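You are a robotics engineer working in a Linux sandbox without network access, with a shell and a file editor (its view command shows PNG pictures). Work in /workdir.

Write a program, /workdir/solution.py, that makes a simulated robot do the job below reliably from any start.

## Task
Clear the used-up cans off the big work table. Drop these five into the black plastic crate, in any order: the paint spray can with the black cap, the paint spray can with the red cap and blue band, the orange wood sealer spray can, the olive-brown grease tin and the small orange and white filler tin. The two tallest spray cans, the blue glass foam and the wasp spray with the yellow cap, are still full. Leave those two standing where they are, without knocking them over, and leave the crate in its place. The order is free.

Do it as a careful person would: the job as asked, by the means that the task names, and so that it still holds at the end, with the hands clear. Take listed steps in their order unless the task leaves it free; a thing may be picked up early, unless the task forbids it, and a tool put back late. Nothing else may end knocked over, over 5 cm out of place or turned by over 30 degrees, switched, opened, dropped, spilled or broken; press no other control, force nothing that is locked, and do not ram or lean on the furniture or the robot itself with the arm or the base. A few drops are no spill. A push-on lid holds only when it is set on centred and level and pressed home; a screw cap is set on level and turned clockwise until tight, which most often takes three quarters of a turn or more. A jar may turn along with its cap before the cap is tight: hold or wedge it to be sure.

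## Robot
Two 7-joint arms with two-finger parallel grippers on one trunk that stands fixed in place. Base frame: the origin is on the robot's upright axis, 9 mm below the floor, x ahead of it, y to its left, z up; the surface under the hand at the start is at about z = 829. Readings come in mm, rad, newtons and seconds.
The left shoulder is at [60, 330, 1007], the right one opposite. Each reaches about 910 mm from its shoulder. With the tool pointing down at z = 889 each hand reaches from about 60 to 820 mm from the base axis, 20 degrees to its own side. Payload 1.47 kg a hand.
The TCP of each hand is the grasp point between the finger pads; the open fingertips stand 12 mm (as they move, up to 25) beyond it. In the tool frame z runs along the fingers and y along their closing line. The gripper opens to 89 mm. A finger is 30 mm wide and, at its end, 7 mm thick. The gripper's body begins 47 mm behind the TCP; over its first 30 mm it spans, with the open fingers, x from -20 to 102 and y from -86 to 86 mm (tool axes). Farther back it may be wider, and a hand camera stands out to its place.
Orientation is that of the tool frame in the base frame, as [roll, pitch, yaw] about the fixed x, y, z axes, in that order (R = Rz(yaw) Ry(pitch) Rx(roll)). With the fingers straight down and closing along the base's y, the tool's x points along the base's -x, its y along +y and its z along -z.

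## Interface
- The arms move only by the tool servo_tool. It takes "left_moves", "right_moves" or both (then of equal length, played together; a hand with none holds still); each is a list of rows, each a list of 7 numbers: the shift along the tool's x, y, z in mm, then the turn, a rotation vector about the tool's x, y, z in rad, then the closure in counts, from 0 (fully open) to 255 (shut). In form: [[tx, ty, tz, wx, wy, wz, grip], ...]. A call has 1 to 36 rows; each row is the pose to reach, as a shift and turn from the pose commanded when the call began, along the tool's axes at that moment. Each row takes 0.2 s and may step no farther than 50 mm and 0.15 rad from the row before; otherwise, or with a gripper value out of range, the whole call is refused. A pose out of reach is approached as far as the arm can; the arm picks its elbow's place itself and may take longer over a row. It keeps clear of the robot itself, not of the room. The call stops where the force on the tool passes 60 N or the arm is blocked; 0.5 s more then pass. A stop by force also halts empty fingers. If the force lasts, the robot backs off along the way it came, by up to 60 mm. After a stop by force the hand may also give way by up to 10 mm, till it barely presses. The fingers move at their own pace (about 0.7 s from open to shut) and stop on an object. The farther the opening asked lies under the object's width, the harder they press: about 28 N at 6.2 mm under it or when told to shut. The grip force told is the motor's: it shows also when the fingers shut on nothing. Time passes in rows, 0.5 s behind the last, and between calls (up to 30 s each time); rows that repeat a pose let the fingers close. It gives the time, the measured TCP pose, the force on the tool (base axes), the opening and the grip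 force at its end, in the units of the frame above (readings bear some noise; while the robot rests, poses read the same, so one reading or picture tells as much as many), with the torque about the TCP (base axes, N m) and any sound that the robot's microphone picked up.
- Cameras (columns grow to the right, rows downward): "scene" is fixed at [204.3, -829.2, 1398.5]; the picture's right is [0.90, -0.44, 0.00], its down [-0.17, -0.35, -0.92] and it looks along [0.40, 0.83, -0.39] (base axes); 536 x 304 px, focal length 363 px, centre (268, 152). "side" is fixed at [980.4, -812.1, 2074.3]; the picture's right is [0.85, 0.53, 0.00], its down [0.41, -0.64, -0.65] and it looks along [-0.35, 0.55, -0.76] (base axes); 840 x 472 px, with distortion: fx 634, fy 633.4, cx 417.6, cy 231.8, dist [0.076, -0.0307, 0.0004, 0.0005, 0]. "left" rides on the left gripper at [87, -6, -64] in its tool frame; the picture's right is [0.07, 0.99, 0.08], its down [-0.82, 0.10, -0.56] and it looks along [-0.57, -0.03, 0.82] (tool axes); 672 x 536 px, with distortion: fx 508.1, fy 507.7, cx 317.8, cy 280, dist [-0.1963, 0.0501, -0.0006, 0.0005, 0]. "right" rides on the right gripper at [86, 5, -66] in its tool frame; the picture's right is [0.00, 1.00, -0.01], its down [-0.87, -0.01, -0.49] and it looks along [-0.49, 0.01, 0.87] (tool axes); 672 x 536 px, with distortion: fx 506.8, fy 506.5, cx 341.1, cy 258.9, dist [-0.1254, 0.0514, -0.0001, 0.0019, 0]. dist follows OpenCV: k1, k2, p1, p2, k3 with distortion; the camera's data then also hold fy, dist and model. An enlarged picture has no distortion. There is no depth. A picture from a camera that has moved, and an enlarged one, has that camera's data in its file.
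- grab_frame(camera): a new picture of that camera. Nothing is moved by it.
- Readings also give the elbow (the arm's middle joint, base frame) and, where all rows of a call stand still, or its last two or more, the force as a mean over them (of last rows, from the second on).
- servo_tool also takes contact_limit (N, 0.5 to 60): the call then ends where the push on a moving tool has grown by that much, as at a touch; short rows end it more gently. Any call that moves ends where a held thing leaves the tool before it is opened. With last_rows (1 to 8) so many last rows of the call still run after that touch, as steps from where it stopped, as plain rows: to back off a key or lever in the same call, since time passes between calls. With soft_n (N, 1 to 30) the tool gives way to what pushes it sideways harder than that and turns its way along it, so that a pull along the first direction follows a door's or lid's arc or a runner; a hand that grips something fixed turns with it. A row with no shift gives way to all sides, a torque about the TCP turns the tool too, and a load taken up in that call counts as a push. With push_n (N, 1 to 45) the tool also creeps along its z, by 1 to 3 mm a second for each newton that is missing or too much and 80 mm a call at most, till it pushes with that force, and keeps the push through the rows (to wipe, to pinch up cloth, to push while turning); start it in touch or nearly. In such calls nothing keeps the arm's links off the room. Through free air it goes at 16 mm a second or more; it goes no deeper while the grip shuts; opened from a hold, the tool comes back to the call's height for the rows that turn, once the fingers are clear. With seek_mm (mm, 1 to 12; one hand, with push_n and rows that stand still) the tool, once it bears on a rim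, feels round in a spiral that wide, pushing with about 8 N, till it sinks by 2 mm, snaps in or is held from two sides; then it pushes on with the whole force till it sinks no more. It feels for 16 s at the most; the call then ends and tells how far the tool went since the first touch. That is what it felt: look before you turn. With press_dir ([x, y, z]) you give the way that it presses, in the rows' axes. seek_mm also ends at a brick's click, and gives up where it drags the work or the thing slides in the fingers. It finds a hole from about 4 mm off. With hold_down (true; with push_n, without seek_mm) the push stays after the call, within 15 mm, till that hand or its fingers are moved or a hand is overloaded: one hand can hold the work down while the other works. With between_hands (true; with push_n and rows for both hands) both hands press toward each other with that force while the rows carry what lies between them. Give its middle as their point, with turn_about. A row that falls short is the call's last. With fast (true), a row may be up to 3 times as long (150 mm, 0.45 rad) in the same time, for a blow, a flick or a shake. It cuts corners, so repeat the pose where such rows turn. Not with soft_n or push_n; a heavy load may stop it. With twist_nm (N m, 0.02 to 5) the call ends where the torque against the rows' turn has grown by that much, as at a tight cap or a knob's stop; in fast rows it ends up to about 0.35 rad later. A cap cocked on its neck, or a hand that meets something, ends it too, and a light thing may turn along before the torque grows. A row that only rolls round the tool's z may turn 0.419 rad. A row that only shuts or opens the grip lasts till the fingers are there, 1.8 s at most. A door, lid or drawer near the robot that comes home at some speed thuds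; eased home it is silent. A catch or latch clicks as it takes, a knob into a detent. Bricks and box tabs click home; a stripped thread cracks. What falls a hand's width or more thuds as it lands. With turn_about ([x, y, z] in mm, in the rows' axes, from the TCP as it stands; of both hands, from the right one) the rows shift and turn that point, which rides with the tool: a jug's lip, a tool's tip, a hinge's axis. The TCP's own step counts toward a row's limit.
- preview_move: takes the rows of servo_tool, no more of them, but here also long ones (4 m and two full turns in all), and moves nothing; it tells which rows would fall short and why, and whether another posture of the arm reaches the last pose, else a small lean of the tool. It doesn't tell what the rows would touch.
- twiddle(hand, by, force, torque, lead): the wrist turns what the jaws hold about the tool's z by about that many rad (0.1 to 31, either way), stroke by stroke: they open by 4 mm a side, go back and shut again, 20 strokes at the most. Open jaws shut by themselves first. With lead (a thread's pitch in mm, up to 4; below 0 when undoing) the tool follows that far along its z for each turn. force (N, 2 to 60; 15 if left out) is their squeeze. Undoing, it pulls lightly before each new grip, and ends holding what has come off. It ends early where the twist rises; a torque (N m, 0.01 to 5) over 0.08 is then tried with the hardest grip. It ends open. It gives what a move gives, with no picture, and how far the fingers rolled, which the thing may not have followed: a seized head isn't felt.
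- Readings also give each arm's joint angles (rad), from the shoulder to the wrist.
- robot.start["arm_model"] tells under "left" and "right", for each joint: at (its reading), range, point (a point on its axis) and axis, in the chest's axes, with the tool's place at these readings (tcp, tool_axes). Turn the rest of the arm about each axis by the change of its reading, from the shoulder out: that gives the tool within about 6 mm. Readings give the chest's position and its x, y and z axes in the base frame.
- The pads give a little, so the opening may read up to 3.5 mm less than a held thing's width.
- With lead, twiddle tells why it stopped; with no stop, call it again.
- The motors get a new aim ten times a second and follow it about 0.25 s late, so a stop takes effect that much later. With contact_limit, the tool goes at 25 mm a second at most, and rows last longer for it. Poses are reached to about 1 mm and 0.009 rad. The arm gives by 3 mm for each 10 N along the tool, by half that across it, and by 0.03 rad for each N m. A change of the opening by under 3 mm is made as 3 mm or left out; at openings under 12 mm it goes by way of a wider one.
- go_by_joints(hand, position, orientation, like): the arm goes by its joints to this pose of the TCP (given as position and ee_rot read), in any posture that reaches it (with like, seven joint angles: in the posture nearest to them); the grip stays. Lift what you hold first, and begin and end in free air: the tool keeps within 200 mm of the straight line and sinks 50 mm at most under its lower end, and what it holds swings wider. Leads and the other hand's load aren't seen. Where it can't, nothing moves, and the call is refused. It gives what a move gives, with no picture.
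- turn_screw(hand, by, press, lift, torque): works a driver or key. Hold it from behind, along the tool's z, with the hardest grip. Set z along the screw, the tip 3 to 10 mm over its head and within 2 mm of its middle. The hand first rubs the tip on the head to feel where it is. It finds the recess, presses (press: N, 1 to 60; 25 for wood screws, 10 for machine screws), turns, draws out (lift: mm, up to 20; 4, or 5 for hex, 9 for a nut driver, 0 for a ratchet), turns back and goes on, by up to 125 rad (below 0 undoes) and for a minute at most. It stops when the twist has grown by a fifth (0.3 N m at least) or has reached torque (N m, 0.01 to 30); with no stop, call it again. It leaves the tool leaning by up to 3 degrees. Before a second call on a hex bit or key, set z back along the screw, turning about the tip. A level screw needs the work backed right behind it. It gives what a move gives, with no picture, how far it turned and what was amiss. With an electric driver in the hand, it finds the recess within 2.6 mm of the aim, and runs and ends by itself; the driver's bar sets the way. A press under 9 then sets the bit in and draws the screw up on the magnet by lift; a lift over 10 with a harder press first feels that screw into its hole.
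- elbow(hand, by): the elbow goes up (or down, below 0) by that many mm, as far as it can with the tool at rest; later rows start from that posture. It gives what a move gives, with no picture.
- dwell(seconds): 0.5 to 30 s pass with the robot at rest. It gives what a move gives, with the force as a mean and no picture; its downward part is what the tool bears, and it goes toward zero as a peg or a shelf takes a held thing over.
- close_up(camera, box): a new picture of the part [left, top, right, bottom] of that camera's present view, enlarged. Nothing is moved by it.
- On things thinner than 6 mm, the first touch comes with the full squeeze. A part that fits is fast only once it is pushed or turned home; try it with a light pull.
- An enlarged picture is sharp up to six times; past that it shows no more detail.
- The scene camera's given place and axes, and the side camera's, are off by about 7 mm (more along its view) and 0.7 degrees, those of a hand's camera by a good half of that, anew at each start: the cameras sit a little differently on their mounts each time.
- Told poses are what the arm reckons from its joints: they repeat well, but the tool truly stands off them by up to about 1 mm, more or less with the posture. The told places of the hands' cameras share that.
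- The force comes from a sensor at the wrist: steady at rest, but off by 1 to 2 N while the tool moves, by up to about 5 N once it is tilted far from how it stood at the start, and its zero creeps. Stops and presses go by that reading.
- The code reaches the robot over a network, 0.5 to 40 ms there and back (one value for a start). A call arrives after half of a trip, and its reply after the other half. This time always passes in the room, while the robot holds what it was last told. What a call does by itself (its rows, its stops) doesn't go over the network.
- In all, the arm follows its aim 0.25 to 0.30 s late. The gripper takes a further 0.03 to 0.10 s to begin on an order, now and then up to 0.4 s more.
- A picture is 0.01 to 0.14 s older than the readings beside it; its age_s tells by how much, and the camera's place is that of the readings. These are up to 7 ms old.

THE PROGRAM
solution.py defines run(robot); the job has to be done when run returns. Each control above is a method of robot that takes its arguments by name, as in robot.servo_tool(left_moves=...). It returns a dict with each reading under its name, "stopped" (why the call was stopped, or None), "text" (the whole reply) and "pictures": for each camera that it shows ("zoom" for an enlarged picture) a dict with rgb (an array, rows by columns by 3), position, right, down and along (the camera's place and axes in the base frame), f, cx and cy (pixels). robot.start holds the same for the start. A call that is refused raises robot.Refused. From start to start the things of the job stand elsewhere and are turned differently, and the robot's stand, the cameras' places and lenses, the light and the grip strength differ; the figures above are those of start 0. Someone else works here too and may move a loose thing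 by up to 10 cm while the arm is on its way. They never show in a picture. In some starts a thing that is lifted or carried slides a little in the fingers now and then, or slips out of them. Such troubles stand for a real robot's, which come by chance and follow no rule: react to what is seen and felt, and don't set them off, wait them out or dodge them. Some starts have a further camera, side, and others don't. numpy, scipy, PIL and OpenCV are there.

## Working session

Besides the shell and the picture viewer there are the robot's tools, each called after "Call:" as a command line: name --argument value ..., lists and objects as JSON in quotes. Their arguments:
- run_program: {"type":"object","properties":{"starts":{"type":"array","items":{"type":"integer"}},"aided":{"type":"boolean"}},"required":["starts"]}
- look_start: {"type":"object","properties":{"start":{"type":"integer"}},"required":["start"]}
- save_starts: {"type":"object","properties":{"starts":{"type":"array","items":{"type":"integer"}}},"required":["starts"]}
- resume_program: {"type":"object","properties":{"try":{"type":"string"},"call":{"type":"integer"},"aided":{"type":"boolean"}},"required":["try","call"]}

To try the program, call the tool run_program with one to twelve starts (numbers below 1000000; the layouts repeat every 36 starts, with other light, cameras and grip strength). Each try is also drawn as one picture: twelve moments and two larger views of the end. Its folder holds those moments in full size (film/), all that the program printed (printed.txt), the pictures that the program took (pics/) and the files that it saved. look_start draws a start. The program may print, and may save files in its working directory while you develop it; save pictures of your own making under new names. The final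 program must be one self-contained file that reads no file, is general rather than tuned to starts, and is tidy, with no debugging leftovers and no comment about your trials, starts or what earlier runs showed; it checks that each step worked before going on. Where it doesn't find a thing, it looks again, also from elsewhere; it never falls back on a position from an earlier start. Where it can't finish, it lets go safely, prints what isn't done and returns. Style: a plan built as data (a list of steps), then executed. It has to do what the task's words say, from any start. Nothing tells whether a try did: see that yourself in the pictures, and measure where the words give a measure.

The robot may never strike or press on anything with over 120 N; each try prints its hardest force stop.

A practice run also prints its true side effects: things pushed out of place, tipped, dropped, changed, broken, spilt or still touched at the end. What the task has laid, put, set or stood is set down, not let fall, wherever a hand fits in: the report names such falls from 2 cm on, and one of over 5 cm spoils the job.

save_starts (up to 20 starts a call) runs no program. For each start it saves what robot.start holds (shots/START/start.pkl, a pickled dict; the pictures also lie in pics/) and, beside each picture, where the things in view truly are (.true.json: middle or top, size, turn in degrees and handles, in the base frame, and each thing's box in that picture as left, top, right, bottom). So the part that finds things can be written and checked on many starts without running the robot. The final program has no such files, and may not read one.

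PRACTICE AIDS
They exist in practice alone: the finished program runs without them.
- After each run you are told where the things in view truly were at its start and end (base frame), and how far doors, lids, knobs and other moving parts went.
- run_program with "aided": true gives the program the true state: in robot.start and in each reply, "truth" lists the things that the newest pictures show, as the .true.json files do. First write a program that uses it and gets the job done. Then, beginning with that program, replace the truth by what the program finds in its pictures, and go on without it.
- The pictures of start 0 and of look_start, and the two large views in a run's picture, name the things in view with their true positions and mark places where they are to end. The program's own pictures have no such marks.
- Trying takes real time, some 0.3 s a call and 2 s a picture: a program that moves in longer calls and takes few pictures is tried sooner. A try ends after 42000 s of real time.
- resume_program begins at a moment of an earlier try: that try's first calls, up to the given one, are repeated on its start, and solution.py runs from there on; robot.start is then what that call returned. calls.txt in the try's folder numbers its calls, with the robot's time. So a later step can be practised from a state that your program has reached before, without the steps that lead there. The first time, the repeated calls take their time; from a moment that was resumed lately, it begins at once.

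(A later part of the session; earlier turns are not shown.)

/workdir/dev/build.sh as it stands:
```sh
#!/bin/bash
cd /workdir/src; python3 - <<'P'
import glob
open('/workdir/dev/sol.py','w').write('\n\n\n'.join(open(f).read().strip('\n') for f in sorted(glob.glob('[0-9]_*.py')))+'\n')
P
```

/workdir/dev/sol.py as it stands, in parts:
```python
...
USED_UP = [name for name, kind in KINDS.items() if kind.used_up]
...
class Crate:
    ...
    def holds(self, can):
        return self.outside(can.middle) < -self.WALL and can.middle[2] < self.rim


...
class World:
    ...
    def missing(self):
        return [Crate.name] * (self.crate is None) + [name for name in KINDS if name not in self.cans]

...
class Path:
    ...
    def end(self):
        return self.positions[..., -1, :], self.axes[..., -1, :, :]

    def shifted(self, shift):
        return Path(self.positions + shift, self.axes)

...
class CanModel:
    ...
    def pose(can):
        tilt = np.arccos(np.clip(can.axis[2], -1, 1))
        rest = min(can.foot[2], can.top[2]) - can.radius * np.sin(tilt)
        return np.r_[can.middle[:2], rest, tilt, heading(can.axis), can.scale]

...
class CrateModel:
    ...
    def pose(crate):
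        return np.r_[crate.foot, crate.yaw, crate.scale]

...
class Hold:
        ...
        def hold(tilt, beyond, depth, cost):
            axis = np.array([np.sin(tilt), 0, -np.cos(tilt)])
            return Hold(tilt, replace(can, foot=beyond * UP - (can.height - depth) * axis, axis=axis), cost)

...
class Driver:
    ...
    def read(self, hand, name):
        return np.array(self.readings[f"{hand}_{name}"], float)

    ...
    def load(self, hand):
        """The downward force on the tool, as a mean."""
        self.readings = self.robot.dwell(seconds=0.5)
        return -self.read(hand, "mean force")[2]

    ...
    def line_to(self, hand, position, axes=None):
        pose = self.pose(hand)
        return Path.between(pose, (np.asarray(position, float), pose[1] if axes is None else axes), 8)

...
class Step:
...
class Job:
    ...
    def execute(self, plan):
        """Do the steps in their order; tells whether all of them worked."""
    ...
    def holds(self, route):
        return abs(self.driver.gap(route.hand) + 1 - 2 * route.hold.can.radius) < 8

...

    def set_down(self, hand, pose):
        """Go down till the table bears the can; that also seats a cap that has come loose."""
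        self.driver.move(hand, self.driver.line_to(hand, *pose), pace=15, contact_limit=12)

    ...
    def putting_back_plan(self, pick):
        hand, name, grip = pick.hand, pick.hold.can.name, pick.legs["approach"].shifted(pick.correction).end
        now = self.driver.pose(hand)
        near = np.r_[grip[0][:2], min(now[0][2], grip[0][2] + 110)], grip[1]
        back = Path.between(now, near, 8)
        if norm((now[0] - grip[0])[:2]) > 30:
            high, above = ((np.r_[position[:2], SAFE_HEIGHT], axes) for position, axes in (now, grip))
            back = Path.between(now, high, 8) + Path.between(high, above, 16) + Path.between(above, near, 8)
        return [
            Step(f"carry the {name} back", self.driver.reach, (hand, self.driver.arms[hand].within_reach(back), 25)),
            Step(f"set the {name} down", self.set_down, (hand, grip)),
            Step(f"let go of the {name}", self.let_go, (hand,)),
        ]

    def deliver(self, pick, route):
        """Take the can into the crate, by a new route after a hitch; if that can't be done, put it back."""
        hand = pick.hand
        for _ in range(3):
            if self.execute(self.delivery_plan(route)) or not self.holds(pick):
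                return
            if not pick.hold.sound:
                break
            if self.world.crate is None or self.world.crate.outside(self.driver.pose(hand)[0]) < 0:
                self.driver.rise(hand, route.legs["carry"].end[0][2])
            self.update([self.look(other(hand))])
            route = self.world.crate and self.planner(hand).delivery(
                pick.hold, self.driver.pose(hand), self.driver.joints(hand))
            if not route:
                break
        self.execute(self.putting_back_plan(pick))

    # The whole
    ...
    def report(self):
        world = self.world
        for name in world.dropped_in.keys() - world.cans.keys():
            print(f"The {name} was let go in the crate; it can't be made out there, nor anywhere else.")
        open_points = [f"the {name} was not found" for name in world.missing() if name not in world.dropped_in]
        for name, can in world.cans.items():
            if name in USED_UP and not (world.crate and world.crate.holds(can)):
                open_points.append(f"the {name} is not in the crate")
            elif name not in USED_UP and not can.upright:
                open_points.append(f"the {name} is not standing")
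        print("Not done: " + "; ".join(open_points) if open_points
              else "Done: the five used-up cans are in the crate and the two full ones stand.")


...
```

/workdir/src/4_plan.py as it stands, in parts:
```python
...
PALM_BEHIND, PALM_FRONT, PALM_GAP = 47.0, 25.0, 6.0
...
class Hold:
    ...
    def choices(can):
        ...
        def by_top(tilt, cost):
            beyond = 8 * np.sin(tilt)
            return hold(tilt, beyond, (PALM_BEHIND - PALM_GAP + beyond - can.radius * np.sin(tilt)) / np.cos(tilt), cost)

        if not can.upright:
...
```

Call:
run_program --starts '[55,56,59,60,61,72,74,80,81,86,89,94]'

```text
start 55: the program ran to its end; ended at 422 s after 215 calls; force stops 0; side effects: none; picture: runs/033_start55/film.png
truly, at the start (base frame, mm): black paint can middle [426.0, 389.0, 895.0], turned 58.0 degrees; scrap crate middle [887.0, -42.0, 896.0], turned -83.0 degrees; red paint can middle [435.0, -485.0, 904.0], turned -150.0 degrees; wood sealer can middle [578.0, -155.0, 902.0], turned -158.0 degrees; grease tin middle [556.0, 123.0, 891.0], turned -27.0 degrees; filler tin middle [454.0, -200.0, 881.0], turned -155.0 degrees; glass foam can middle [451.0, 133.0, 932.0], turned 0.0 degrees; wasp spray can middle [576.0, -435.0, 930.0], turned -130.0 degrees; spray can cap middle [451.0, 133.0, 1041.0], turned 0.0 degrees; spray can cap middle [578.0, -155.0, 981.0], turned -158.0 degrees; spray can cap middle [576.0, -435.0, 1037.0], turned -130.0 degrees; spray can cap middle [435.0, -485.0, 986.0], turned -150.0 degrees; spray can cap middle [426.0, 389.0, 967.0], turned 58.0 degrees
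truly, at the end (base frame, mm): black paint can middle [812.0, 80.0, 906.0], turned 77.0 degrees; scrap crate middle [887.0, -42.0, 896.0], turned -83.0 degrees; red paint can middle [885.0, -34.0, 857.0], turned 131.0 degrees; wood sealer can middle [801.0, 14.0, 913.0], turned -122.0 degrees; grease tin middle [885.0, -132.0, 902.0], turned -122.0 degrees; filler tin middle [894.0, 100.0, 892.0], turned 170.0 degrees; glass foam can middle [451.0, 133.0, 932.0], turned 0.0 degrees; wasp spray can middle [581.0, -434.0, 930.0], turned -130.0 degrees; spray can cap middle [581.0, -434.0, 1037.0], turned -130.0 degrees
truly, parts that move: nail slides from 0 (shut) to 22 (open) mm: 0 at the start, 0 to 0 on the way, 0 at the end; right screw slides from 0 (shut) to 22 (open) mm: 0 at the start, 0 to 0 on the way, 0 at the end; left screw slides from 0 (shut) to 22 (open) mm: 0 at the start, 0 to 0 on the way, 0 at the end; teal drill trigger slides from 0 (shut) to 8 (open) mm: -0 at the start, -0 to -0 on the way, -0 at the end; teal drill chuck turns from 0 (shut) to 360 (open) degrees: 0 at the start, 0 to 0 on the way, 0 at the end
  [14] .39 .54 .53 .50 .47 .45 .42 .39 
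fil r 0.3/4.7 f51 Could not carry the filler tin: stopped in row 5 (right hand): the held thing left the tool; the commanded pose is now the measured one
  [21] fil m0.43 t0 d357 OUT 
gre r 0.5/3.8 f39   [30] gre m0.44 t0 d1 
fil l 1.6/6.3 f87 Could not carry the filler tin: stopped in row 17 (left hand): the held thing left the tool; the commanded pose is now the measured one
  [37] fil m0.52 t0 d2 
red l 0.6/6.9 f87 Could not carry the red paint can: stopped in row 6 (left hand): the held thing left the tool; the commanded pose is now the measured one
  [46] red m0.50 t0 d631 OUT 
red r 0.3/8.0 f87   [57] fil m0.53 t0 red m0.44 t87 d96 
bla l 0.3/6.7 f100   [68] bla m0.33 t0 d10 
woo r 0.4/7.5 f87 Could not aim at the wood sealer can: it is 7 mm off its planned place
  [73] 
woo r 0.4/7.9 f87   [84] woo m0.42 t0 d16 
Done: the five used-up cans are in the crate and the two full ones stand.

start 56: the program ran to its end; ended at 400 s after 185 calls; force stops 0; side effects: none; picture: runs/033_start56/film.png
truly, at the start (base frame, mm): black paint can middle [403.0, 224.0, 916.0], turned 66.0 degrees; scrap crate middle [858.0, 33.0, 903.0], turned -87.0 degrees; red paint can middle [526.0, -437.0, 926.0], turned 96.0 degrees; wood sealer can middle [563.0, 179.0, 924.0], turned -56.0 degrees; grease tin middle [398.0, 57.0, 899.0], turned 105.0 degrees; filler tin middle [537.0, -99.0, 889.0], turned 60.0 degrees; glass foam can middle [763.0, 291.0, 959.0], turned -77.0 degrees; wasp spray can middle [435.0, -76.0, 956.0], turned -22.0 degrees; spray can cap middle [403.0, 224.0, 999.0], turned 66.0 degrees; spray can cap middle [435.0, -76.0, 1080.0], turned -22.0 degrees; spray can cap middle [526.0, -437.0, 1021.0], turned 96.0 degrees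; spray can cap middle [563.0, 179.0, 1016.0], turned -56.0 degrees
truly, at the end (base frame, mm): black paint can middle [790.0, 16.0, 927.0], turned -17.0 degrees; scrap crate middle [858.0, 33.0, 903.0], turned -87.0 degrees; red paint can middle [803.0, -82.0, 938.0], turned 84.0 degrees; wood sealer can middle [927.0, 57.0, 935.0], turned -2.0 degrees; grease tin middle [884.0, 101.0, 911.0], turned 114.0 degrees; filler tin middle [802.0, 109.0, 900.0], turned -178.0 degrees; glass foam can middle [763.0, 291.0, 959.0], turned -77.0 degrees; wasp spray can middle [435.0, -76.0, 956.0], turned -22.0 degrees
truly, parts that move: right screw slides from 0 (shut) to 22 (open) mm: 0 at the start, 0 to 0 on the way, 0 at the end; left screw slides from 0 (shut) to 22 (open) mm: 0 at the start, 0 to 0 on the way, 0 at the end; nail slides from 0 (shut) to 22 (open) mm: 0 at the start, 0 to 0 on the way, 0 at the end; teal drill trigger slides from 0 (shut) to 8 (open) mm: -0 at the start, -0 to -0 on the way, -0 at the end
  [14] .40 .53 .52 .51 .51 .49 .45 .49 
gre l 0.4/3.4 f3   [23] gre m0.43 t0 d4 
fil l 1.0/4.0 f39   [32] fil m0.47 t0 d3 
red r 0.3/4.0 f51   [43] red m0.42 t0 d5 
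bla r 0.7/7.0 f63 Could not lower the black paint can: it stopped 61 mm short
  [53] bla m0.32 t0 d8 
woo l 0.6/10.0 f51 Could not hold the wood sealer can: its weight isn't in the hand
  [60] woo m0.48 t0 d294 OUT 
woo l 0.5/9.9 f120   [71] woo m0.39 t33 d72 
Done: the five used-up cans are in the crate and the two full ones stand.

start 59: the program ran to its end; ended at 349 s after 165 calls; force stops 0; side effects: none; picture: runs/033_start59/film.png
truly, at the start (base frame, mm): black paint can middle [346.0, 95.0, 913.0], turned -177.0 degrees; scrap crate middle [826.0, -6.0, 903.0], turned -84.0 degrees; red paint can middle [561.0, -407.0, 923.0], turned -50.0 degrees; wood sealer can middle [570.0, -133.0, 921.0], turned -73.0 degrees; grease tin middle [459.0, 227.0, 900.0], turned -151.0 degrees; filler tin middle [356.0, 1.0, 890.0], turned 0.0 degrees; glass foam can middle [503.0, 67.0, 954.0], turned 83.0 degrees; wasp spray can middle [648.0, -287.0, 952.0], turned -24.0 degrees; spray can cap middle [346.0, 95.0, 993.0], turned -177.0 degrees; spray can cap middle [503.0, 67.0, 1076.0], turned 83.0 degrees; spray can cap middle [570.0, -133.0, 1009.0], turned -73.0 degrees; spray can cap middle [648.0, -287.0, 1071.0], turned -24.0 degrees; spray can cap middle [561.0, -407.0, 1014.0], turned -50.0 degrees
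truly, at the end (base frame, mm): black paint can middle [803.0, 102.0, 924.0], turned -114.0 degrees; scrap crate middle [826.0, -6.0, 903.0], turned -84.0 degrees; red paint can middle [773.0, -120.0, 934.0], turned -124.0 degrees; wood sealer can middle [764.0, -10.0, 932.0], turned -89.0 degrees; grease tin middle [870.0, 81.0, 911.0], turned -116.0 degrees; filler tin middle [860.0, -95.0, 901.0], turned -88.0 degrees; glass foam can middle [503.0, 67.0, 954.0], turned 83.0 degrees; wasp spray can middle [648.0, -287.0, 952.0], turned -24.0 degrees; spray can cap middle [648.0, -287.0, 1071.0], turned -24.0 degrees
truly, parts that move: nail slides from 0 (shut) to 22 (open) mm: 0 at the start, 0 to 0 on the way, 0 at the end; right screw slides from 0 (shut) to 22 (open) mm: 0 at the start, 0 to 0 on the way, 0 at the end; left screw slides from 0 (shut) to 22 (open) mm: 0 at the start, 0 to 0 on the way, 0 at the end; teal drill trigger slides from 0 (shut) to 8 (open) mm: -0 at the start, -0 to -0 on the way, -0 at the end
  [14] .39 .51 .51 .48 .45 .46 .45 .47 
gre l 0.4/3.3 f27   [23] gre m0.47 t0 d6 
fil r 0.4/4.9 f39   [32] fil m0.50 t0 d6 
red r 0.3/7.4 f63   [43] red m0.47 t0 d3 
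bla l 0.4/7.4 f75   [54] bla m0.41 t0 d8 
woo r 0.4/6.2 f63   [65] woo m0.40 t0 d9 
Done: the five used-up cans are in the crate and the two full ones stand.

start 60: the program ran to its end; ended at 354 s after 169 calls; force stops 0; side effects: none; picture: runs/033_start60/film.png
truly, at the start (base frame, mm): black paint can middle [421.0, 495.0, 907.0], turned -159.0 degrees; scrap crate middle [823.0, 10.0, 911.0], turned 86.0 degrees; red paint can middle [407.0, -348.0, 917.0], turned -15.0 degrees; wood sealer can middle [400.0, -71.0, 915.0], turned 143.0 degrees; grease tin middle [432.0, -163.0, 901.0], turned 96.0 degrees; filler tin middle [551.0, 57.0, 891.0], turned -122.0 degrees; glass foam can middle [452.0, 281.0, 946.0], turned 34.0 degrees; wasp spray can middle [678.0, -290.0, 943.0], turned 46.0 degrees; spray can cap middle [452.0, 281.0, 1058.0], turned 34.0 degrees; spray can cap middle [407.0, -348.0, 1001.0], turned -15.0 degrees; spray can cap middle [400.0, -71.0, 996.0], turned 143.0 degrees; spray can cap middle [678.0, -290.0, 1053.0], turned 46.0 degrees; spray can cap middle [421.0, 495.0, 982.0], turned -159.0 degrees
truly, at the end (base frame, mm): black paint can middle [868.0, 8.0, 920.0], turned -115.0 degrees; scrap crate middle [823.0, 10.0, 911.0], turned 86.0 degrees; red paint can middle [877.0, 120.0, 929.0], turned 75.0 degrees; wood sealer can middle [793.0, 143.0, 927.0], turned -161.0 degrees; grease tin middle [784.0, -87.0, 913.0], turned 0.0 degrees; filler tin middle [865.0, -78.0, 903.0], turned 143.0 degrees; glass foam can middle [452.0, 281.0, 946.0], turned 34.0 degrees; wasp spray can middle [678.0, -290.0, 943.0], turned 46.0 degrees; spray can cap middle [452.0, 281.0, 1058.0], turned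 34.0 degrees
truly, parts that move: nail slides from 0 (shut) to 22 (open) mm: 0 at the start, 0 to 0 on the way, 0 at the end; right screw slides from 0 (shut) to 22 (open) mm: 0 at the start, 0 to 0 on the way, 0 at the end; left screw slides from 0 (shut) to 22 (open) mm: 0 at the start, 0 to 0 on the way, 0 at the end; teal drill trigger slides from 0 (shut) to 8 (open) mm: -0 at the start, -0 to -0 on the way, -0 at the end; teal drill chuck turns from 0 (shut) to 360 (open) degrees: 0 at the start, 0 to 0 on the way, 0 at the end
  [14] .39 .51 .48 .48 .48 .49 .48 .44 
fil r 0.4/3.0 f15   [23] fil m0.49 t0 d6 
gre r 0.5/4.0 f51   [32] gre m0.40 t0 d1 
red l 0.6/3.9 f51   [43] red m0.47 t0 d1 
bla l 0.3/6.6 f75   [54] bla m0.40 t0 d1 
woo l 0.5/5.5 f87   [65] woo m0.44 t0 d2 
Done: the five used-up cans are in the crate and the two full ones stand.

start 61: the program ran to its end; ended at 394 s after 192 calls; force stops 0; side effects: none; picture: runs/033_start61/film.png
truly, at the start (base frame, mm): black paint can middle [433.0, 232.0, 905.0], turned -116.0 degrees; scrap crate middle [746.0, -90.0, 899.0], turned 84.0 degrees; red paint can middle [436.0, -426.0, 915.0], turned -47.0 degrees; wood sealer can middle [495.0, -144.0, 913.0], turned 0.0 degrees; grease tin middle [528.0, 55.0, 888.0], turned 19.0 degrees; filler tin middle [339.0, 40.0, 878.0], turned 53.0 degrees; glass foam can middle [570.0, 191.0, 948.0], turned 58.0 degrees; wasp spray can middle [501.0, -225.0, 945.0], turned 177.0 degrees; spray can cap middle [501.0, -225.0, 1068.0], turned 177.0 degrees; spray can cap middle [436.0, -426.0, 1010.0], turned -47.0 degrees; spray can cap middle [495.0, -144.0, 1004.0], turned 0.0 degrees; spray can cap middle [433.0, 232.0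, 988.0], turned -116.0 degrees; spray can cap middle [570.0, 191.0, 1074.0], turned 58.0 degrees
truly, at the end (base frame, mm): black paint can middle [718.0, -220.0, 917.0], turned -119.0 degrees; scrap crate middle [746.0, -90.0, 899.0], turned 84.0 degrees; red paint can middle [809.0, -202.0, 928.0], turned -73.0 degrees; wood sealer can middle [732.0, 41.0, 925.0], turned 92.0 degrees; grease tin middle [797.0, -113.0, 900.0], turned -4.0 degrees; filler tin middle [800.0, 2.0, 890.0], turned 153.0 degrees; glass foam can middle [570.0, 191.0, 948.0], turned 58.0 degrees; wasp spray can middle [501.0, -225.0, 945.0], turned 177.0 degrees; spray can cap middle [501.0, -225.0, 1068.0], turned 177.0 degrees; spray can cap middle [570.0, 191.0, 1074.0], turned 58.0 degrees
truly, parts that move: left screw slides from 0 (shut) to 22 (open) mm: 0 at the start, 0 to 0 on the way, 0 at the end; right screw slides from 0 (shut) to 22 (open) mm: 0 at the start, 0 to 0 on the way, 0 at the end; nail slides from 0 (shut) to 22 (open) mm: 0 at the start, 0 to 0 on the way, 0 at the end
  [14] .40 .50 .49 .50 .47 .51 .44 .50 
fil l 0.4/2.9 f3   [23] fil m0.46 t0 d1 
gre l 0.6/4.1 f15   [32] gre m0.41 t0 d4 
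red r 0.3/3.7 f63   [43] red m0.43 t0 d5 
bla r 0.4/7.2 f87   [54] bla m0.31 t0 d12 
woo l 0.5/5.1 f63 Could not hold the wood sealer can: its weight isn't in the hand
  [62] woo m0.44 t0 d289 OUT 
woo l 0.5/5.4 f63   [73] woo m0.40 t0 d12 
Done: the five used-up cans are in the crate and the two full ones stand.

start 72: the program ran to its end; ended at 402 s after 197 calls; force stops 0; side effects: none; picture: runs/033_start72/film.png
truly, at the start (base frame, mm): black paint can middle [500.0, 424.0, 911.0], turned -78.0 degrees; scrap crate middle [863.0, 17.0, 910.0], turned -81.0 degrees; red paint can middle [436.0, -312.0, 920.0], turned -59.0 degrees; wood sealer can middle [512.0, 212.0, 918.0], turned -173.0 degrees; grease tin middle [376.0, 314.0, 904.0], turned 51.0 degrees; filler tin middle [465.0, -47.0, 894.0], turned -12.0 degrees; glass foam can middle [515.0, 111.0, 949.0], turned 56.0 degrees; wasp spray can middle [606.0, -237.0, 947.0], turned 111.0 degrees; spray can cap middle [515.0, 111.0, 1063.0], turned 56.0 degrees; spray can cap middle [512.0, 212.0, 1000.0], turned -173.0 degrees; spray can cap middle [500.0, 424.0, 986.0], turned -78.0 degrees; spray can cap middle [436.0, -312.0, 1005.0], turned -59.0 degrees; spray can cap middle [606.0, -237.0, 1058.0], turned 111.0 degrees
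truly, at the end (base frame, mm): black paint can middle [797.0, -23.0, 922.0], turned -102.0 degrees; scrap crate middle [863.0, 18.0, 910.0], turned -81.0 degrees; red paint can middle [810.0, 123.0, 932.0], turned -11.0 degrees; wood sealer can middle [932.0, 174.0, 930.0], turned -139.0 degrees; grease tin middle [854.0, 15.0, 868.0], turned -175.0 degrees; filler tin middle [857.0, -100.0, 905.0], turned -102.0 degrees; glass foam can middle [515.0, 111.0, 949.0], turned 56.0 degrees; wasp spray can middle [606.0, -237.0, 947.0], turned 111.0 degrees; spray can cap middle [606.0, -237.0, 1058.0], turned 111.0 degrees
truly, parts that move: left screw slides from 0 (shut) to 22 (open) mm: 0 at the start, 0 to 0 on the way, 0 at the end; right screw slides from 0 (shut) to 22 (open) mm: 0 at the start, 0 to 0 on the way, 0 at the end; nail slides from 0 (shut) to 22 (open) mm: 0 at the start, 0 to 0 on the way, 0 at the end; teal drill trigger slides from 0 (shut) to 8 (open) mm: -0 at the start, -0 to -0 on the way, -0 at the end
  [14] .38 .51 .46 .45 .44 .46 .41 .40 
gre l 0.4/4.8 f63   [23] gre m0.32 t94 d79 
fil r 0.3/4.2 f51   [32] fil m0.49 t0 d1 
red l 0.5/6.3 f75   [43] red m0.41 t0 d8 
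bla r 0.7/6.5 f87   [54] bla m0.34 t0 d4 
woo l 0.5/8.0 f120   [65] ['wood sealer can']
  [79] woo m0.30 t0 d37 
Done: the five used-up cans are in the crate and the two full ones stand.

start 74: the program ran to its end; ended at 314 s after 168 calls; force stops 0; side effects: none; picture: runs/033_start74/film.png
truly, at the start (base frame, mm): black paint can middle [521.0, 447.0, 903.0], turned -104.0 degrees; scrap crate middle [850.0, 52.0, 896.0], turned -85.0 degrees; red paint can middle [444.0, -296.0, 913.0], turned -98.0 degrees; wood sealer can middle [461.0, 49.0, 911.0], turned 122.0 degrees; grease tin middle [473.0, 186.0, 892.0], turned 61.0 degrees; filler tin middle [656.0, -34.0, 882.0], turned -5.0 degrees; glass foam can middle [578.0, 92.0, 943.0], turned -70.0 degrees; wasp spray can middle [555.0, -188.0, 941.0], turned 62.0 degrees; spray can cap middle [461.0, 49.0, 996.0], turned 122.0 degrees; spray can cap middle [555.0, -188.0, 1057.0], turned 62.0 degrees; spray can cap middle [578.0, 92.0, 1062.0], turned -70.0 degrees; spray can cap middle [444.0, -296.0, 1002.0], turned -98.0 degrees
truly, at the end (base frame, mm): black paint can middle [819.0, 44.0, 914.0], turned -111.0 degrees; scrap crate middle [850.0, 52.0, 896.0], turned -85.0 degrees; red paint can middle [882.0, -39.0, 924.0], turned -151.0 degrees; wood sealer can middle [791.0, -65.0, 922.0], turned 151.0 degrees; grease tin middle [889.0, 138.0, 903.0], turned 123.0 degrees; filler tin middle [809.0, 136.0, 893.0], turned -42.0 degrees; glass foam can middle [578.0, 92.0, 943.0], turned -70.0 degrees; wasp spray can middle [555.0, -188.0, 941.0], turned 62.0 degrees
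truly, parts that move: left screw slides from 0 (shut) to 22 (open) mm: 0 at the start, 0 to 0 on the way, 0 at the end; right screw slides from 0 (shut) to 22 (open) mm: 0 at the start, 0 to 0 on the way, 0 at the end; nail slides from 0 (shut) to 22 (open) mm: 0 at the start, 0 to 0 on the way, 0 at the end; teal drill trigger slides from 0 (shut) to 8 (open) mm: -0 at the start, -0 to -0 on the way, -0 at the end
  [14] .40 .49 .49 .48 .48 .44 .49 .43 
gre l 0.3/4.5 f27   [23] gre m0.48 t0 d2 
fil l 0.7/4.7 f51   [32] fil m0.51 t0 d7 
red r 0.4/6.6 f63   [43] red m0.51 t0 d10 
bla l 0.3/6.5 f63   [54] bla m0.40 t0 d7 
woo r 0.5/7.2 f63   [65] woo m0.41 t0 d1 
Done: the five used-up cans are in the crate and the two full ones stand.

start 80: the program ran to its end; ended at 345 s after 170 calls; force stops 0; side effects: none; picture: runs/033_start80/film.png
truly, at the start (base frame, mm): black paint can middle [422.0, 455.0, 894.0], turned -146.0 degrees; scrap crate middle [777.0, 58.0, 891.0], turned 89.0 degrees; red paint can middle [466.0, -220.0, 904.0], turned 74.0 degrees; wood sealer can middle [435.0, -14.0, 902.0], turned -90.0 degrees; grease tin middle [461.0, 196.0, 887.0], turned 127.0 degrees; filler tin middle [553.0, 81.0, 877.0], turned 104.0 degrees; glass foam can middle [367.0, 164.0, 933.0], turned 99.0 degrees; wasp spray can middle [551.0, -136.0, 931.0], turned 1.0 degrees; spray can cap middle [367.0, 164.0, 1047.0], turned 99.0 degrees; spray can cap middle [435.0, -14.0, 984.0], turned -90.0 degrees; spray can cap middle [551.0, -136.0, 1043.0], turned 1.0 degrees; spray can cap middle [466.0, -220.0, 989.0], turned 74.0 degrees; spray can cap middle [422.0, 455.0, 970.0], turned -146.0 degrees
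truly, at the end (base frame, mm): black paint can middle [784.0, 197.0, 906.0], turned -99.0 degrees; scrap crate middle [777.0, 58.0, 891.0], turned 90.0 degrees; red paint can middle [832.0, -2.0, 915.0], turned -20.0 degrees; wood sealer can middle [770.0, -59.0, 913.0], turned -101.0 degrees; grease tin middle [847.0, 107.0, 898.0], turned -141.0 degrees; filler tin middle [762.0, 90.0, 888.0], turned 89.0 degrees; glass foam can middle [367.0, 164.0, 933.0], turned 99.0 degrees; wasp spray can middle [551.0, -136.0, 931.0], turned 1.0 degrees; spray can cap middle [367.0, 164.0, 1047.0], turned 99.0 degrees
truly, parts that move: left screw slides from 0 (shut) to 22 (open) mm: 0 at the start, 0 to 0 on the way, 0 at the end; right screw slides from 0 (shut) to 22 (open) mm: 0 at the start, 0 to 0 on the way, 0 at the end; teal drill trigger slides from 0 (shut) to 8 (open) mm: -0 at the start, -0 to -0 on the way, -0 at the end; nail slides from 0 (shut) to 22 (open) mm: 0 at the start, 0 to 0 on the way, 0 at the end; teal drill chuck turns from 0 (shut) to 360 (open) degrees: 0 at the start, 0 to 0 on the way, 0 at the end
  [14] .45 .51 .50 .48 .50 .46 .45 .45 
gre l 0.5/2.4 f3   [23] gre m0.45 t0 d1 
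bla l 0.3/5.1 f87   [34] bla m0.42 t0 d28 
red r 0.3/6.3 f51   [45] red m0.47 t0 d5 
woo r 0.5/6.2 f75   [56] woo m0.47 t0 d9 
fil l 1.2/3.9 f27   [65] fil m0.45 t0 d2 
Done: the five used-up cans are in the crate and the two full ones stand.

start 81: the program ran to its end; ended at 382 s after 188 calls; force stops 0; side effects: none; picture: runs/033_start81/film.png
truly, at the start (base frame, mm): black paint can middle [476.0, 9.0, 907.0], turned 174.0 degrees; scrap crate middle [864.0, -106.0, 900.0], turned -91.0 degrees; red paint can middle [433.0, -379.0, 917.0], turned -66.0 degrees; wood sealer can middle [611.0, -183.0, 915.0], turned 110.0 degrees; grease tin middle [536.0, -73.0, 895.0], turned 100.0 degrees; filler tin middle [505.0, -261.0, 885.0], turned 30.0 degrees; glass foam can middle [570.0, 61.0, 948.0], turned -91.0 degrees; wasp spray can middle [566.0, -407.0, 945.0], turned 47.0 degrees; spray can cap middle [476.0, 9.0, 987.0], turned 174.0 degrees; spray can cap middle [433.0, -379.0, 1007.0], turned -66.0 degrees; spray can cap middle [570.0, 61.0, 1069.0], turned -91.0 degrees; spray can cap middle [566.0, -407.0, 1063.0], turned 47.0 degrees; spray can cap middle [611.0, -183.0, 1002.0], turned 110.0 degrees
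truly, at the end (base frame, mm): black paint can middle [786.0, -112.0, 918.0], turned 150.0 degrees; scrap crate middle [864.0, -106.0, 900.0], turned -91.0 degrees; red paint can middle [820.0, 17.0, 929.0], turned -51.0 degrees; wood sealer can middle [809.0, -204.0, 926.0], turned 62.0 degrees; grease tin middle [894.0, -66.0, 859.0], turned 106.0 degrees; filler tin middle [900.0, -189.0, 896.0], turned 73.0 degrees; glass foam can middle [570.0, 61.0, 948.0], turned -91.0 degrees; wasp spray can middle [566.0, -407.0, 945.0], turned 47.0 degrees; spray can cap middle [566.0, -407.0, 1063.0], turned 47.0 degrees
truly, parts that move: left screw slides from 0 (shut) to 22 (open) mm: 0 at the start, 0 to 0 on the way, 0 at the end; right screw slides from 0 (shut) to 22 (open) mm: 0 at the start, 0 to 0 on the way, 0 at the end; nail slides from 0 (shut) to 22 (open) mm: 0 at the start, 0 to 0 on the way, 0 at the end; teal drill trigger slides from 0 (shut) to 8 (open) mm: -0 at the start, -0 to -0 on the way, -0 at the end
  [14] .39 .53 .52 .50 .49 .50 .47 .46 
fil r 0.5/4.0 f39 Could not hold the filler tin: the fingers are 0 mm apart
  [22] fil m0.49 t0 d5 
red l 0.4/5.4 f63 Could not hold the red paint can: its weight isn't in the hand
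  [29] red m0.46 t0 d543 OUT 
red l 0.4/5.3 f63   [40] red m0.41 t0 d11 
woo r 0.5/4.6 f63   [51] woo m0.44 t0 d3 
gre r 0.3/6.4 f51 Could not lower the grease tin: it stopped 82 mm short
  [59] gre m0.36 t88 d111 
bla r 0.5/12.0 f87   [70] bla m0.30 t0 d11 
Done: the five used-up cans are in the crate and the two full ones stand.

start 86: the program ran to its end; ended at 348 s after 174 calls; force stops 0; side effects: none; picture: runs/033_start86/film.png
truly, at the start (base frame, mm): black paint can middle [533.0, 314.0, 912.0], turned 114.0 degrees; scrap crate middle [849.0, -184.0, 907.0], turned 86.0 degrees; red paint can middle [544.0, -649.0, 922.0], turned -34.0 degrees; wood sealer can middle [543.0, -67.0, 920.0], turned 126.0 degrees; grease tin middle [419.0, 62.0, 904.0], turned 43.0 degrees; filler tin middle [470.0, -330.0, 894.0], turned -112.0 degrees; glass foam can middle [815.0, 125.0, 951.0], turned -17.0 degrees; wasp spray can middle [603.0, -216.0, 949.0], turned 58.0 degrees; spray can cap middle [543.0, -67.0, 1003.0], turned 126.0 degrees; spray can cap middle [533.0, 314.0, 988.0], turned 114.0 degrees; spray can cap middle [603.0, -216.0, 1062.0], turned 58.0 degrees
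truly, at the end (base frame, mm): black paint can middle [827.0, -71.0, 923.0], turned 126.0 degrees; scrap crate middle [849.0, -184.0, 907.0], turned 86.0 degrees; red paint can middle [866.0, -193.0, 933.0], turned -18.0 degrees; wood sealer can middle [784.0, -169.0, 931.0], turned 146.0 degrees; grease tin middle [811.0, -253.0, 915.0], turned -10.0 degrees; filler tin middle [896.0, -281.0, 905.0], turned -173.0 degrees; glass foam can middle [815.0, 125.0, 951.0], turned -17.0 degrees; wasp spray can middle [603.0, -216.0, 949.0], turned 58.0 degrees
truly, parts that move: nail slides from 0 (shut) to 22 (open) mm: 0 at the start, 0 to 0 on the way, 0 at the end; right screw slides from 0 (shut) to 22 (open) mm: 0 at the start, 0 to 0 on the way, 0 at the end; left screw slides from 0 (shut) to 22 (open) mm: 0 at the start, 0 to 0 on the way, 0 at the end
  [14] .41 .53 .49 .46 .47 .50 .43 .43 
fil r 0.3/4.9 f51   [23] fil m0.45 t0 d4 
gre r 0.4/4.9 f39   [32] gre m0.35 t0 d11 
bla l 0.4/6.6 f87   [43] bla m0.37 t0 d3 
red r 0.3/5.7 f75   [54] red m0.45 t0 d1 
woo l 0.4/8.4 f75 s18 Could not hold the wood sealer can: it slid 18 mm in the fingers
  [60] woo m0.26 t0 d265 OUT 
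  [67] woo m0.41 t0 d3 
Done: the five used-up cans are in the crate and the two full ones stand.

start 89: the program ran to its end; ended at 426 s after 181 calls; force stops 0; side effects: none; picture: runs/033_start89/film.png
truly, at the start (base frame, mm): black paint can middle [466.0, 211.0, 921.0], turned 32.0 degrees; scrap crate middle [864.0, -5.0, 914.0], turned 179.0 degrees; red paint can middle [415.0, -500.0, 932.0], turned 166.0 degrees; wood sealer can middle [511.0, -237.0, 929.0], turned -170.0 degrees; grease tin middle [500.0, -29.0, 904.0], turned 48.0 degrees; filler tin middle [398.0, -292.0, 894.0], turned -157.0 degrees; glass foam can middle [638.0, 199.0, 964.0], turned 90.0 degrees; wasp spray can middle [443.0, -140.0, 961.0], turned 29.0 degrees; spray can cap middle [443.0, -140.0, 1085.0], turned 29.0 degrees; spray can cap middle [466.0, 211.0, 1005.0], turned 32.0 degrees; spray can cap middle [511.0, -237.0, 1021.0], turned -170.0 degrees; spray can cap middle [638.0, 199.0, 1091.0], turned 90.0 degrees; spray can cap middle [415.0, -500.0, 1026.0], turned 166.0 degrees
truly, at the end (base frame, mm): black paint can middle [726.0, 12.0, 933.0], turned 20.0 degrees; scrap crate middle [864.0, -5.0, 914.0], turned 179.0 degrees; red paint can middle [735.0, -63.0, 944.0], turned -161.0 degrees; wood sealer can middle [743.0, 79.0, 941.0], turned 98.0 degrees; grease tin middle [836.0, 48.0, 916.0], turned 121.0 degrees; filler tin middle [820.0, -52.0, 906.0], turned 136.0 degrees; glass foam can middle [638.0, 199.0, 964.0], turned 90.0 degrees; wasp spray can middle [443.0, -140.0, 961.0], turned 29.0 degrees; spray can cap middle [443.0, -140.0, 1085.0], turned 29.0 degrees
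truly, parts that move: left screw slides from 0 (shut) to 22 (open) mm: 0 at the start, 0 to 0 on the way, 0 at the end; teal drill trigger slides from 0 (shut) to 8 (open) mm: -0 at the start, -0 to -0 on the way, -0 at the end
  [14] .38 .52 .45 .44 .46 .44 .39 .42 
gre l 0.3/4.4 f3   [23] gre m0.47 t0 d4 
fil r 0.4/6.3 f51   [32] fil m0.46 t0 d25 
red r 0.3/6.6 f63   [43] red m0.37 t0 d14 
woo r 0.5/8.4 f63   [54] woo m0.44 t0 d14 
bla r 1.6/8.2 f100 Could not lift the black paint can: stopped in row 7 (right hand): the held thing left the tool; the commanded pose is now the measured one
  [62] bla m0.40 t89 d469 OUT 
bla l 2.0/26.8 f185   [71] bla m0.32 t0 d47 
Done: the five used-up cans are in the crate and the two full ones stand.

start 94: the program ran to its end; ended at 313 s after 166 calls; force stops 0; side effects: none; picture: runs/033_start94/film.png
truly, at the start (base frame, mm): black paint can middle [464.0, 386.0, 914.0], turned 109.0 degrees; scrap crate middle [860.0, -110.0, 903.0], turned 90.0 degrees; red paint can middle [451.0, -533.0, 925.0], turned -78.0 degrees; wood sealer can middle [516.0, -68.0, 922.0], turned -8.0 degrees; grease tin middle [424.0, 230.0, 899.0], turned -75.0 degrees; filler tin middle [614.0, -282.0, 889.0], turned 124.0 degrees; glass foam can middle [531.0, 83.0, 956.0], turned 64.0 degrees; wasp spray can middle [483.0, -276.0, 954.0], turned -85.0 degrees; spray can cap middle [531.0, 83.0, 1081.0], turned 64.0 degrees; spray can cap middle [483.0, -276.0, 1075.0], turned -85.0 degrees; spray can cap middle [516.0, -68.0, 1012.0], turned -8.0 degrees; spray can cap middle [464.0, 386.0, 996.0], turned 109.0 degrees
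truly, at the end (base frame, mm): black paint can middle [817.0, -7.0, 925.0], turned 95.0 degrees; scrap crate middle [860.0, -110.0, 902.0], turned 90.0 degrees; red paint can middle [906.0, -84.0, 936.0], turned -71.0 degrees; wood sealer can middle [820.0, -235.0, 933.0], turned -57.0 degrees; grease tin middle [880.0, -191.0, 910.0], turned -167.0 degrees; filler tin middle [792.0, -147.0, 900.0], turned 44.0 degrees; glass foam can middle [531.0, 83.0, 956.0], turned 64.0 degrees; wasp spray can middle [483.0, -276.0, 954.0], turned -85.0 degrees; spray can cap middle [483.0, -276.0, 1075.0], turned -85.0 degrees
truly, parts that move: nail slides from 0 (shut) to 22 (open) mm: 0 at the start, 0 to 0 on the way, 0 at the end; right screw slides from 0 (shut) to 22 (open) mm: 0 at the start, 0 to 0 on the way, 0 at the end; left screw slides from 0 (shut) to 22 (open) mm: 0 at the start, 0 to 0 on the way, 0 at the end; teal drill trigger slides from 0 (shut) to 8 (open) mm: -0 at the start, -0 to -0 on the way, -0 at the end
  [14] .38 .46 .49 .47 .45 .45 .44 .42 
gre r 0.5/4.9 f15   [23] gre m0.38 t0 d2 
fil r 0.6/4.9 f51   [32] fil m0.37 t0 d13 
red r 0.4/5.1 f51   [43] red m0.43 t0 d2 
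bla l 0.4/7.1 f87   [54] bla m0.38 t0 d6 
woo r 0.5/7.1 f51   [65] woo m0.40 t0 d3 
Done: the five used-up cans are in the crate and the two full ones stand.
```

```bash
cd /workdir/dev; python3 - <<'E'
import pickle
for run,a,b in (('033_start61',54,70),('033_start56',53,68),('033_start81',22,37)):
    am,R=pickle.load(open(f'../runs/{run}/rec.pkl','rb')); print(run)
    for i,r in enumerate(R[a:b],a):
        if r['hand']=='left': print(i,r['tag'][:10],r['readings']['time_s'],r['readings']['left_position'],r['readings']['left_ft_force'],r['readings'].get('left_mean force'),r['readings']['left_finger_gap'])
E
awk '$2>290 && $2<345' ../runs/033_start61/calls.txt | tr '\n' ';'
```

```text
033_start61
54 aim/execut 316.2 [489.6, -77.8, 1168.3] [0.1, 0.0, -0.3] None 88.9
56 aim/execut 318.6 [489.3, -75.9, 971.2] [0.4, -0.2, -0.3] None 88.9
58 check_load 325.9 [494.7, -127.6, 965.9] [0.1, -0.3, -3.2] [0.23, -0.29, -3.21] 68.1
59 look_from/ 338.9 [622.1, 129.9, 1330.3] [0.5, -0.1, -0.9] None 88.9
60 look_from/ 342.5 [380.8, 437.2, 1401.2] [0.2, -0.4, -0.9] None 88.9
62 aim/execut 354.2 [494.2, -77.8, 1170.2] [0.5, -0.1, -0.4] None 88.9
64 aim/execut 356.6 [490.7, -76.4, 970.6] [0.3, -0.1, -0.5] None 88.9
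66 check_load 363.6 [497.7, -128.6, 967.1] [0.2, -0.3, -3.2] [0.31, -0.12, -3.3] 67.6
67 check_load 366.8 [496.0, -127.6, 1159.8] [0.3, -0.2, -3.4] [0.33, -0.11, -3.39] 67.6
033_start56
53 aim/execut 315.5 [504.7, 144.7, 1181.0] [-0.1, 0.4, -0.1] None 88.4
55 aim/execut 317.9 [504.8, 142.5, 981.1] [-0.1, 0.2, 0.3] None 88.4
57 look_from/ 332.7 [619.9, 130.0, 1330.7] [0.2, 0.3, 0.0] None 88.8
58 look_from/ 335.4 [380.5, 437.5, 1399.9] [0.4, 0.3, -0.4] None 88.8
60 aim/execut 367.9 [548.0, 243.2, 1179.5] [-0.1, 0.8, 0.1] None 88.8
62 aim/execut 370.4 [548.5, 242.2, 974.7] [-0.5, 0.3, 0.2] None 88.8
64 check_load 377.6 [562.0, 182.6, 975.7] [-0.4, 0.6, -4.9] [-0.4, 0.45, -4.89] 68.4
65 check_load 381.0 [561.8, 183.3, 1205.3] [-0.3, 0.3, -5.1] [-0.31, 0.22, -5.05] 68.4
033_start81
22 aim/execut 126.5 [407.7, -318.8, 1164.6] [-0.6, -0.6, 0.9] None 88.7
24 aim/execut 129.0 [409.1, -318.1, 974.1] [-0.5, -0.5, 0.6] None 88.7
26 look_from/ 147.7 [621.2, 128.7, 1328.9] [-0.5, -0.6, 0.3] None 88.4
27 look_from/ 150.6 [380.5, 437.3, 1402.2] [-0.4, -0.5, 0.7] None 88.4
29 aim/execut 168.2 [408.5, -318.0, 1162.7] [-0.3, -0.5, 0.3] None 88.7
31 aim/execut 170.8 [408.8, -318.1, 974.5] [-0.6, -0.6, 0.4] None 88.4
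33 check_load 178.3 [430.9, -371.1, 970.1] [-0.6, -0.6, -1.8] [-0.46, -0.47, -1.79] 65.3
34 check_load 181.8 [430.5, -372.7, 1203.7] [-0.4, -0.3, -1.7] [-0.41, -0.38, -1.7] 65.3
131 290.1 s servo_tool;132 290.1 s grab_frame;133 291.9 s servo_tool;134 295.1 s servo_tool;135 296.8 s servo_tool;136 298.0 s servo_tool;137 300.2 s servo_tool;138 300.2 s grab_frame;139 302.9 s servo_tool;140 302.9 s grab_frame;141 303.0 s grab_frame;142 316.2 s servo_tool;143 316.2 s grab_frame;144 316.3 s grab_frame;145 318.6 s servo_tool;146 318.6 s grab_frame;147 318.7 s grab_frame;148 320.6 s servo_tool;149 321.6 s dwell;150 323.4 s servo_tool;151 324.9 s servo_tool;152 325.9 s dwell;153 325.9 s grab_frame;154 328.2 s servo_tool;155 329.2 s dwell;156 330.9 s servo_tool;157 333.4 s servo_tool;158 334.3 s servo_tool;159 336.5 s servo_tool;160 338.9 s servo_tool;161 338.9 s grab_frame;162 342.5 s servo_tool;163 342.5 s grab_frame;164 342.6 s grab_frame;
```

```bash
cd /workdir/src; python3 - <<'E'
def sub(f,a,b):
    s=open(f).read(); assert s.count(a)==1,(f,a,s.count(a)); open(f,'w').write(s.replace(a,b))
sub('6_job.py','''        hand, name, grip = pick.hand, pick.hold.can.name, pick.legs["approach"].shifted(pick.correction).end
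        now = self.driver.pose(hand)
''','''        hand, name, approach = pick.hand, pick.hold.can.name, pick.legs["approach"].shifted(pick.correction)
        now, grip = self.driver.pose(hand), approach.end
''')
sub('6_job.py','''            Step(f"set the {name} down", self.set_down, (hand, grip)),
            Step(f"let go of the {name}", self.let_go, (hand,)),
''','''            Step(f"set the {name} down", self.set_down, (hand, *grip)),
            Step(f"let go of the {name}", self.let_go, (hand,)),
            Step(f"back off the {name}", self.driver.reach, (hand, approach[:1], 8)),
''')
sub('6_job.py','''    def set_down(self, hand, pose):''','''    def set_down(self, hand, position, axes=None):''')
sub('6_job.py','''self.driver.line_to(hand, *pose), pace=15, contact_limit=12)''','''self.driver.line_to(hand, position, axes), pace=15, contact_limit=12)''')
sub('6_job.py','''        self.execute(self.putting_back_plan(pick))
''','''        if not self.execute(self.putting_back_plan(pick)) and self.holds(pick):
            self.set_down(hand, np.r_[self.driver.pose(hand)[0][:2], pick.legs["approach"].end[0][2]])
''')
s=open('6_job.py').read()
a=s.index("        for name in world.dropped_in.keys() - world.cans.keys()"); b=s.index("        for name, can in world.cans.items():\n            if name in USED_UP")
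s=s[:a]+'''        open_points = [f"the {name} was dropped in but can't be seen in the crate" if name in world.dropped_in
                       else f"the {name} was not found" for name in world.missing()]
'''+s[b:]
s=s.replace('"Not done: "','"Not done, or not confirmed: "')
open('6_job.py','w').write(s)
E
cd ../dev; ./build.sh; awk 'length>120{print FILENAME":"FNR": "length}' ../src/*.py; python3 -m pyflakes sol.py 2>&1 | head; python3 - <<'E'
import ast,re,collections
s=open('sol.py').read(); t=ast.parse(s); words=collections.Counter(re.findall(r'[A-Za-z_]\w*',s))
names=set()
for n in ast.walk(t):
    if isinstance(n,(ast.FunctionDef,ast.ClassDef)): names.add(n.name)
    if isinstance(n,ast.Name) and isinstance(n.ctx,ast.Store): names.add(n.id)
    if isinstance(n,ast.Attribute) and isinstance(n.ctx,ast.Store): names.add(n.attr)
    if isinstance(n,ast.alias): names.add(n.asname or n.name)
print([n for n in names if words[n]<2])
for f in ast.walk(t):
    if isinstance(f,ast.FunctionDef):
        st={n.id for n in ast.walk(f) if isinstance(n,ast.Name) and isinstance(n.ctx,ast.Store)}|{a.arg for a in f.args.args}
        ld={n.id for n in ast.walk(f) if isinstance(n,ast.Name) and isinstance(n.ctx,ast.Load)}
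        if st-ld-{'_','self'}: print(f.name,st-ld)
E
grep -n "#" sol.py; grep -n "open(\|pickle\|truth\|print(" sol.py; wc sol.py
```

```text
../src/4_plan.py:31: 121
python3.13: No module named pyflakes
['__add__', '__getitem__']
50:# ---------------------------------------------------------------- the things
52:# Brightness, red over green and green over blue of upright faces, as logarithms against
53:# the table's wood, and how much each of them varies. Faces that look up are brighter.
246:# ------------------------------------------------------------------ the arms
293:# Spheres carried by each joint of the right arm, from the shoulder, with all joints at zero.
294:# The left arm is its mirror image.
422:# ------------------------------------------------------------------- pictures
535:# ------------------------------------------------- finding things in pictures
834:# -------------------------------------------------------- planning a transfer
1143:# ---------------------------------------------------------- driving the robot
1278:# -------------------------------------------------------------------- the job
1280:# Poses to look from, as x, y, z, heading and tilt (degrees) of the left hand; the right hand
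1281:# mirrors them. The second round is for what the first doesn't show.
1326:    # Looking
1381:    # Picking up
1484:    # Delivering
1581:    # The whole
1322:                print(f"Could not {step.title}: {failure}")
1618:        print("Not done, or not confirmed: " + "; ".join(open_points) if open_points
 1628  8828 77350 sol.py
```

```bash
cd /workdir/src; python3 - <<'E'
def sub(f,a,b):
    s=open(f).read(); assert s.count(a)==1,(f,a,s.count(a)); open(f,'w').write(s.replace(a,b))
sub('4_plan.py','''            return hold(tilt, beyond, (PALM_BEHIND - PALM_GAP + beyond - can.radius * np.sin(tilt)) / np.cos(tilt), cost)
''','''            depth = (PALM_BEHIND - PALM_GAP + beyond - can.radius * np.sin(tilt)) / np.cos(tilt)
            return hold(tilt, beyond, depth, cost)
''')
E
cd ../dev; ./build.sh; cp sol.py ../solution.py; cd ..; python3 -c "import solution; print('ok')"; tail -25 solution.py
```

```text
ok
        for hand in HANDS:
            self.driver.rise(hand, SAFE_HEIGHT)
        for hand in HANDS:
            self.driver.park(hand)

    def report(self):
        world = self.world
        open_points = [f"the {name} was dropped in but can't be seen in the crate" if name in world.dropped_in
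                       else f"the {name} was not found" for name in world.missing()]
        for name, can in world.cans.items():
            if name in USED_UP and not (world.crate and world.crate.holds(can)):
                open_points.append(f"the {name} is not in the crate")
            elif name not in USED_UP and not can.upright:
                open_points.append(f"the {name} is not standing")
        print("Not done, or not confirmed: " + "; ".join(open_points) if open_points
              else "Done: the five used-up cans are in the crate and the two full ones stand.")


def run(robot):
    job = Job(robot)
    plan = [Step("raise the hands", job.park_hands), Step("survey the table", job.survey)]
    plan += [Step("clear a can", job.clear_next_can)] * (len(USED_UP) * TRIES_PER_CAN)
    job.execute(plan)
    job.execute([Step("take the hands away", job.park_hands)])
    job.report()
```

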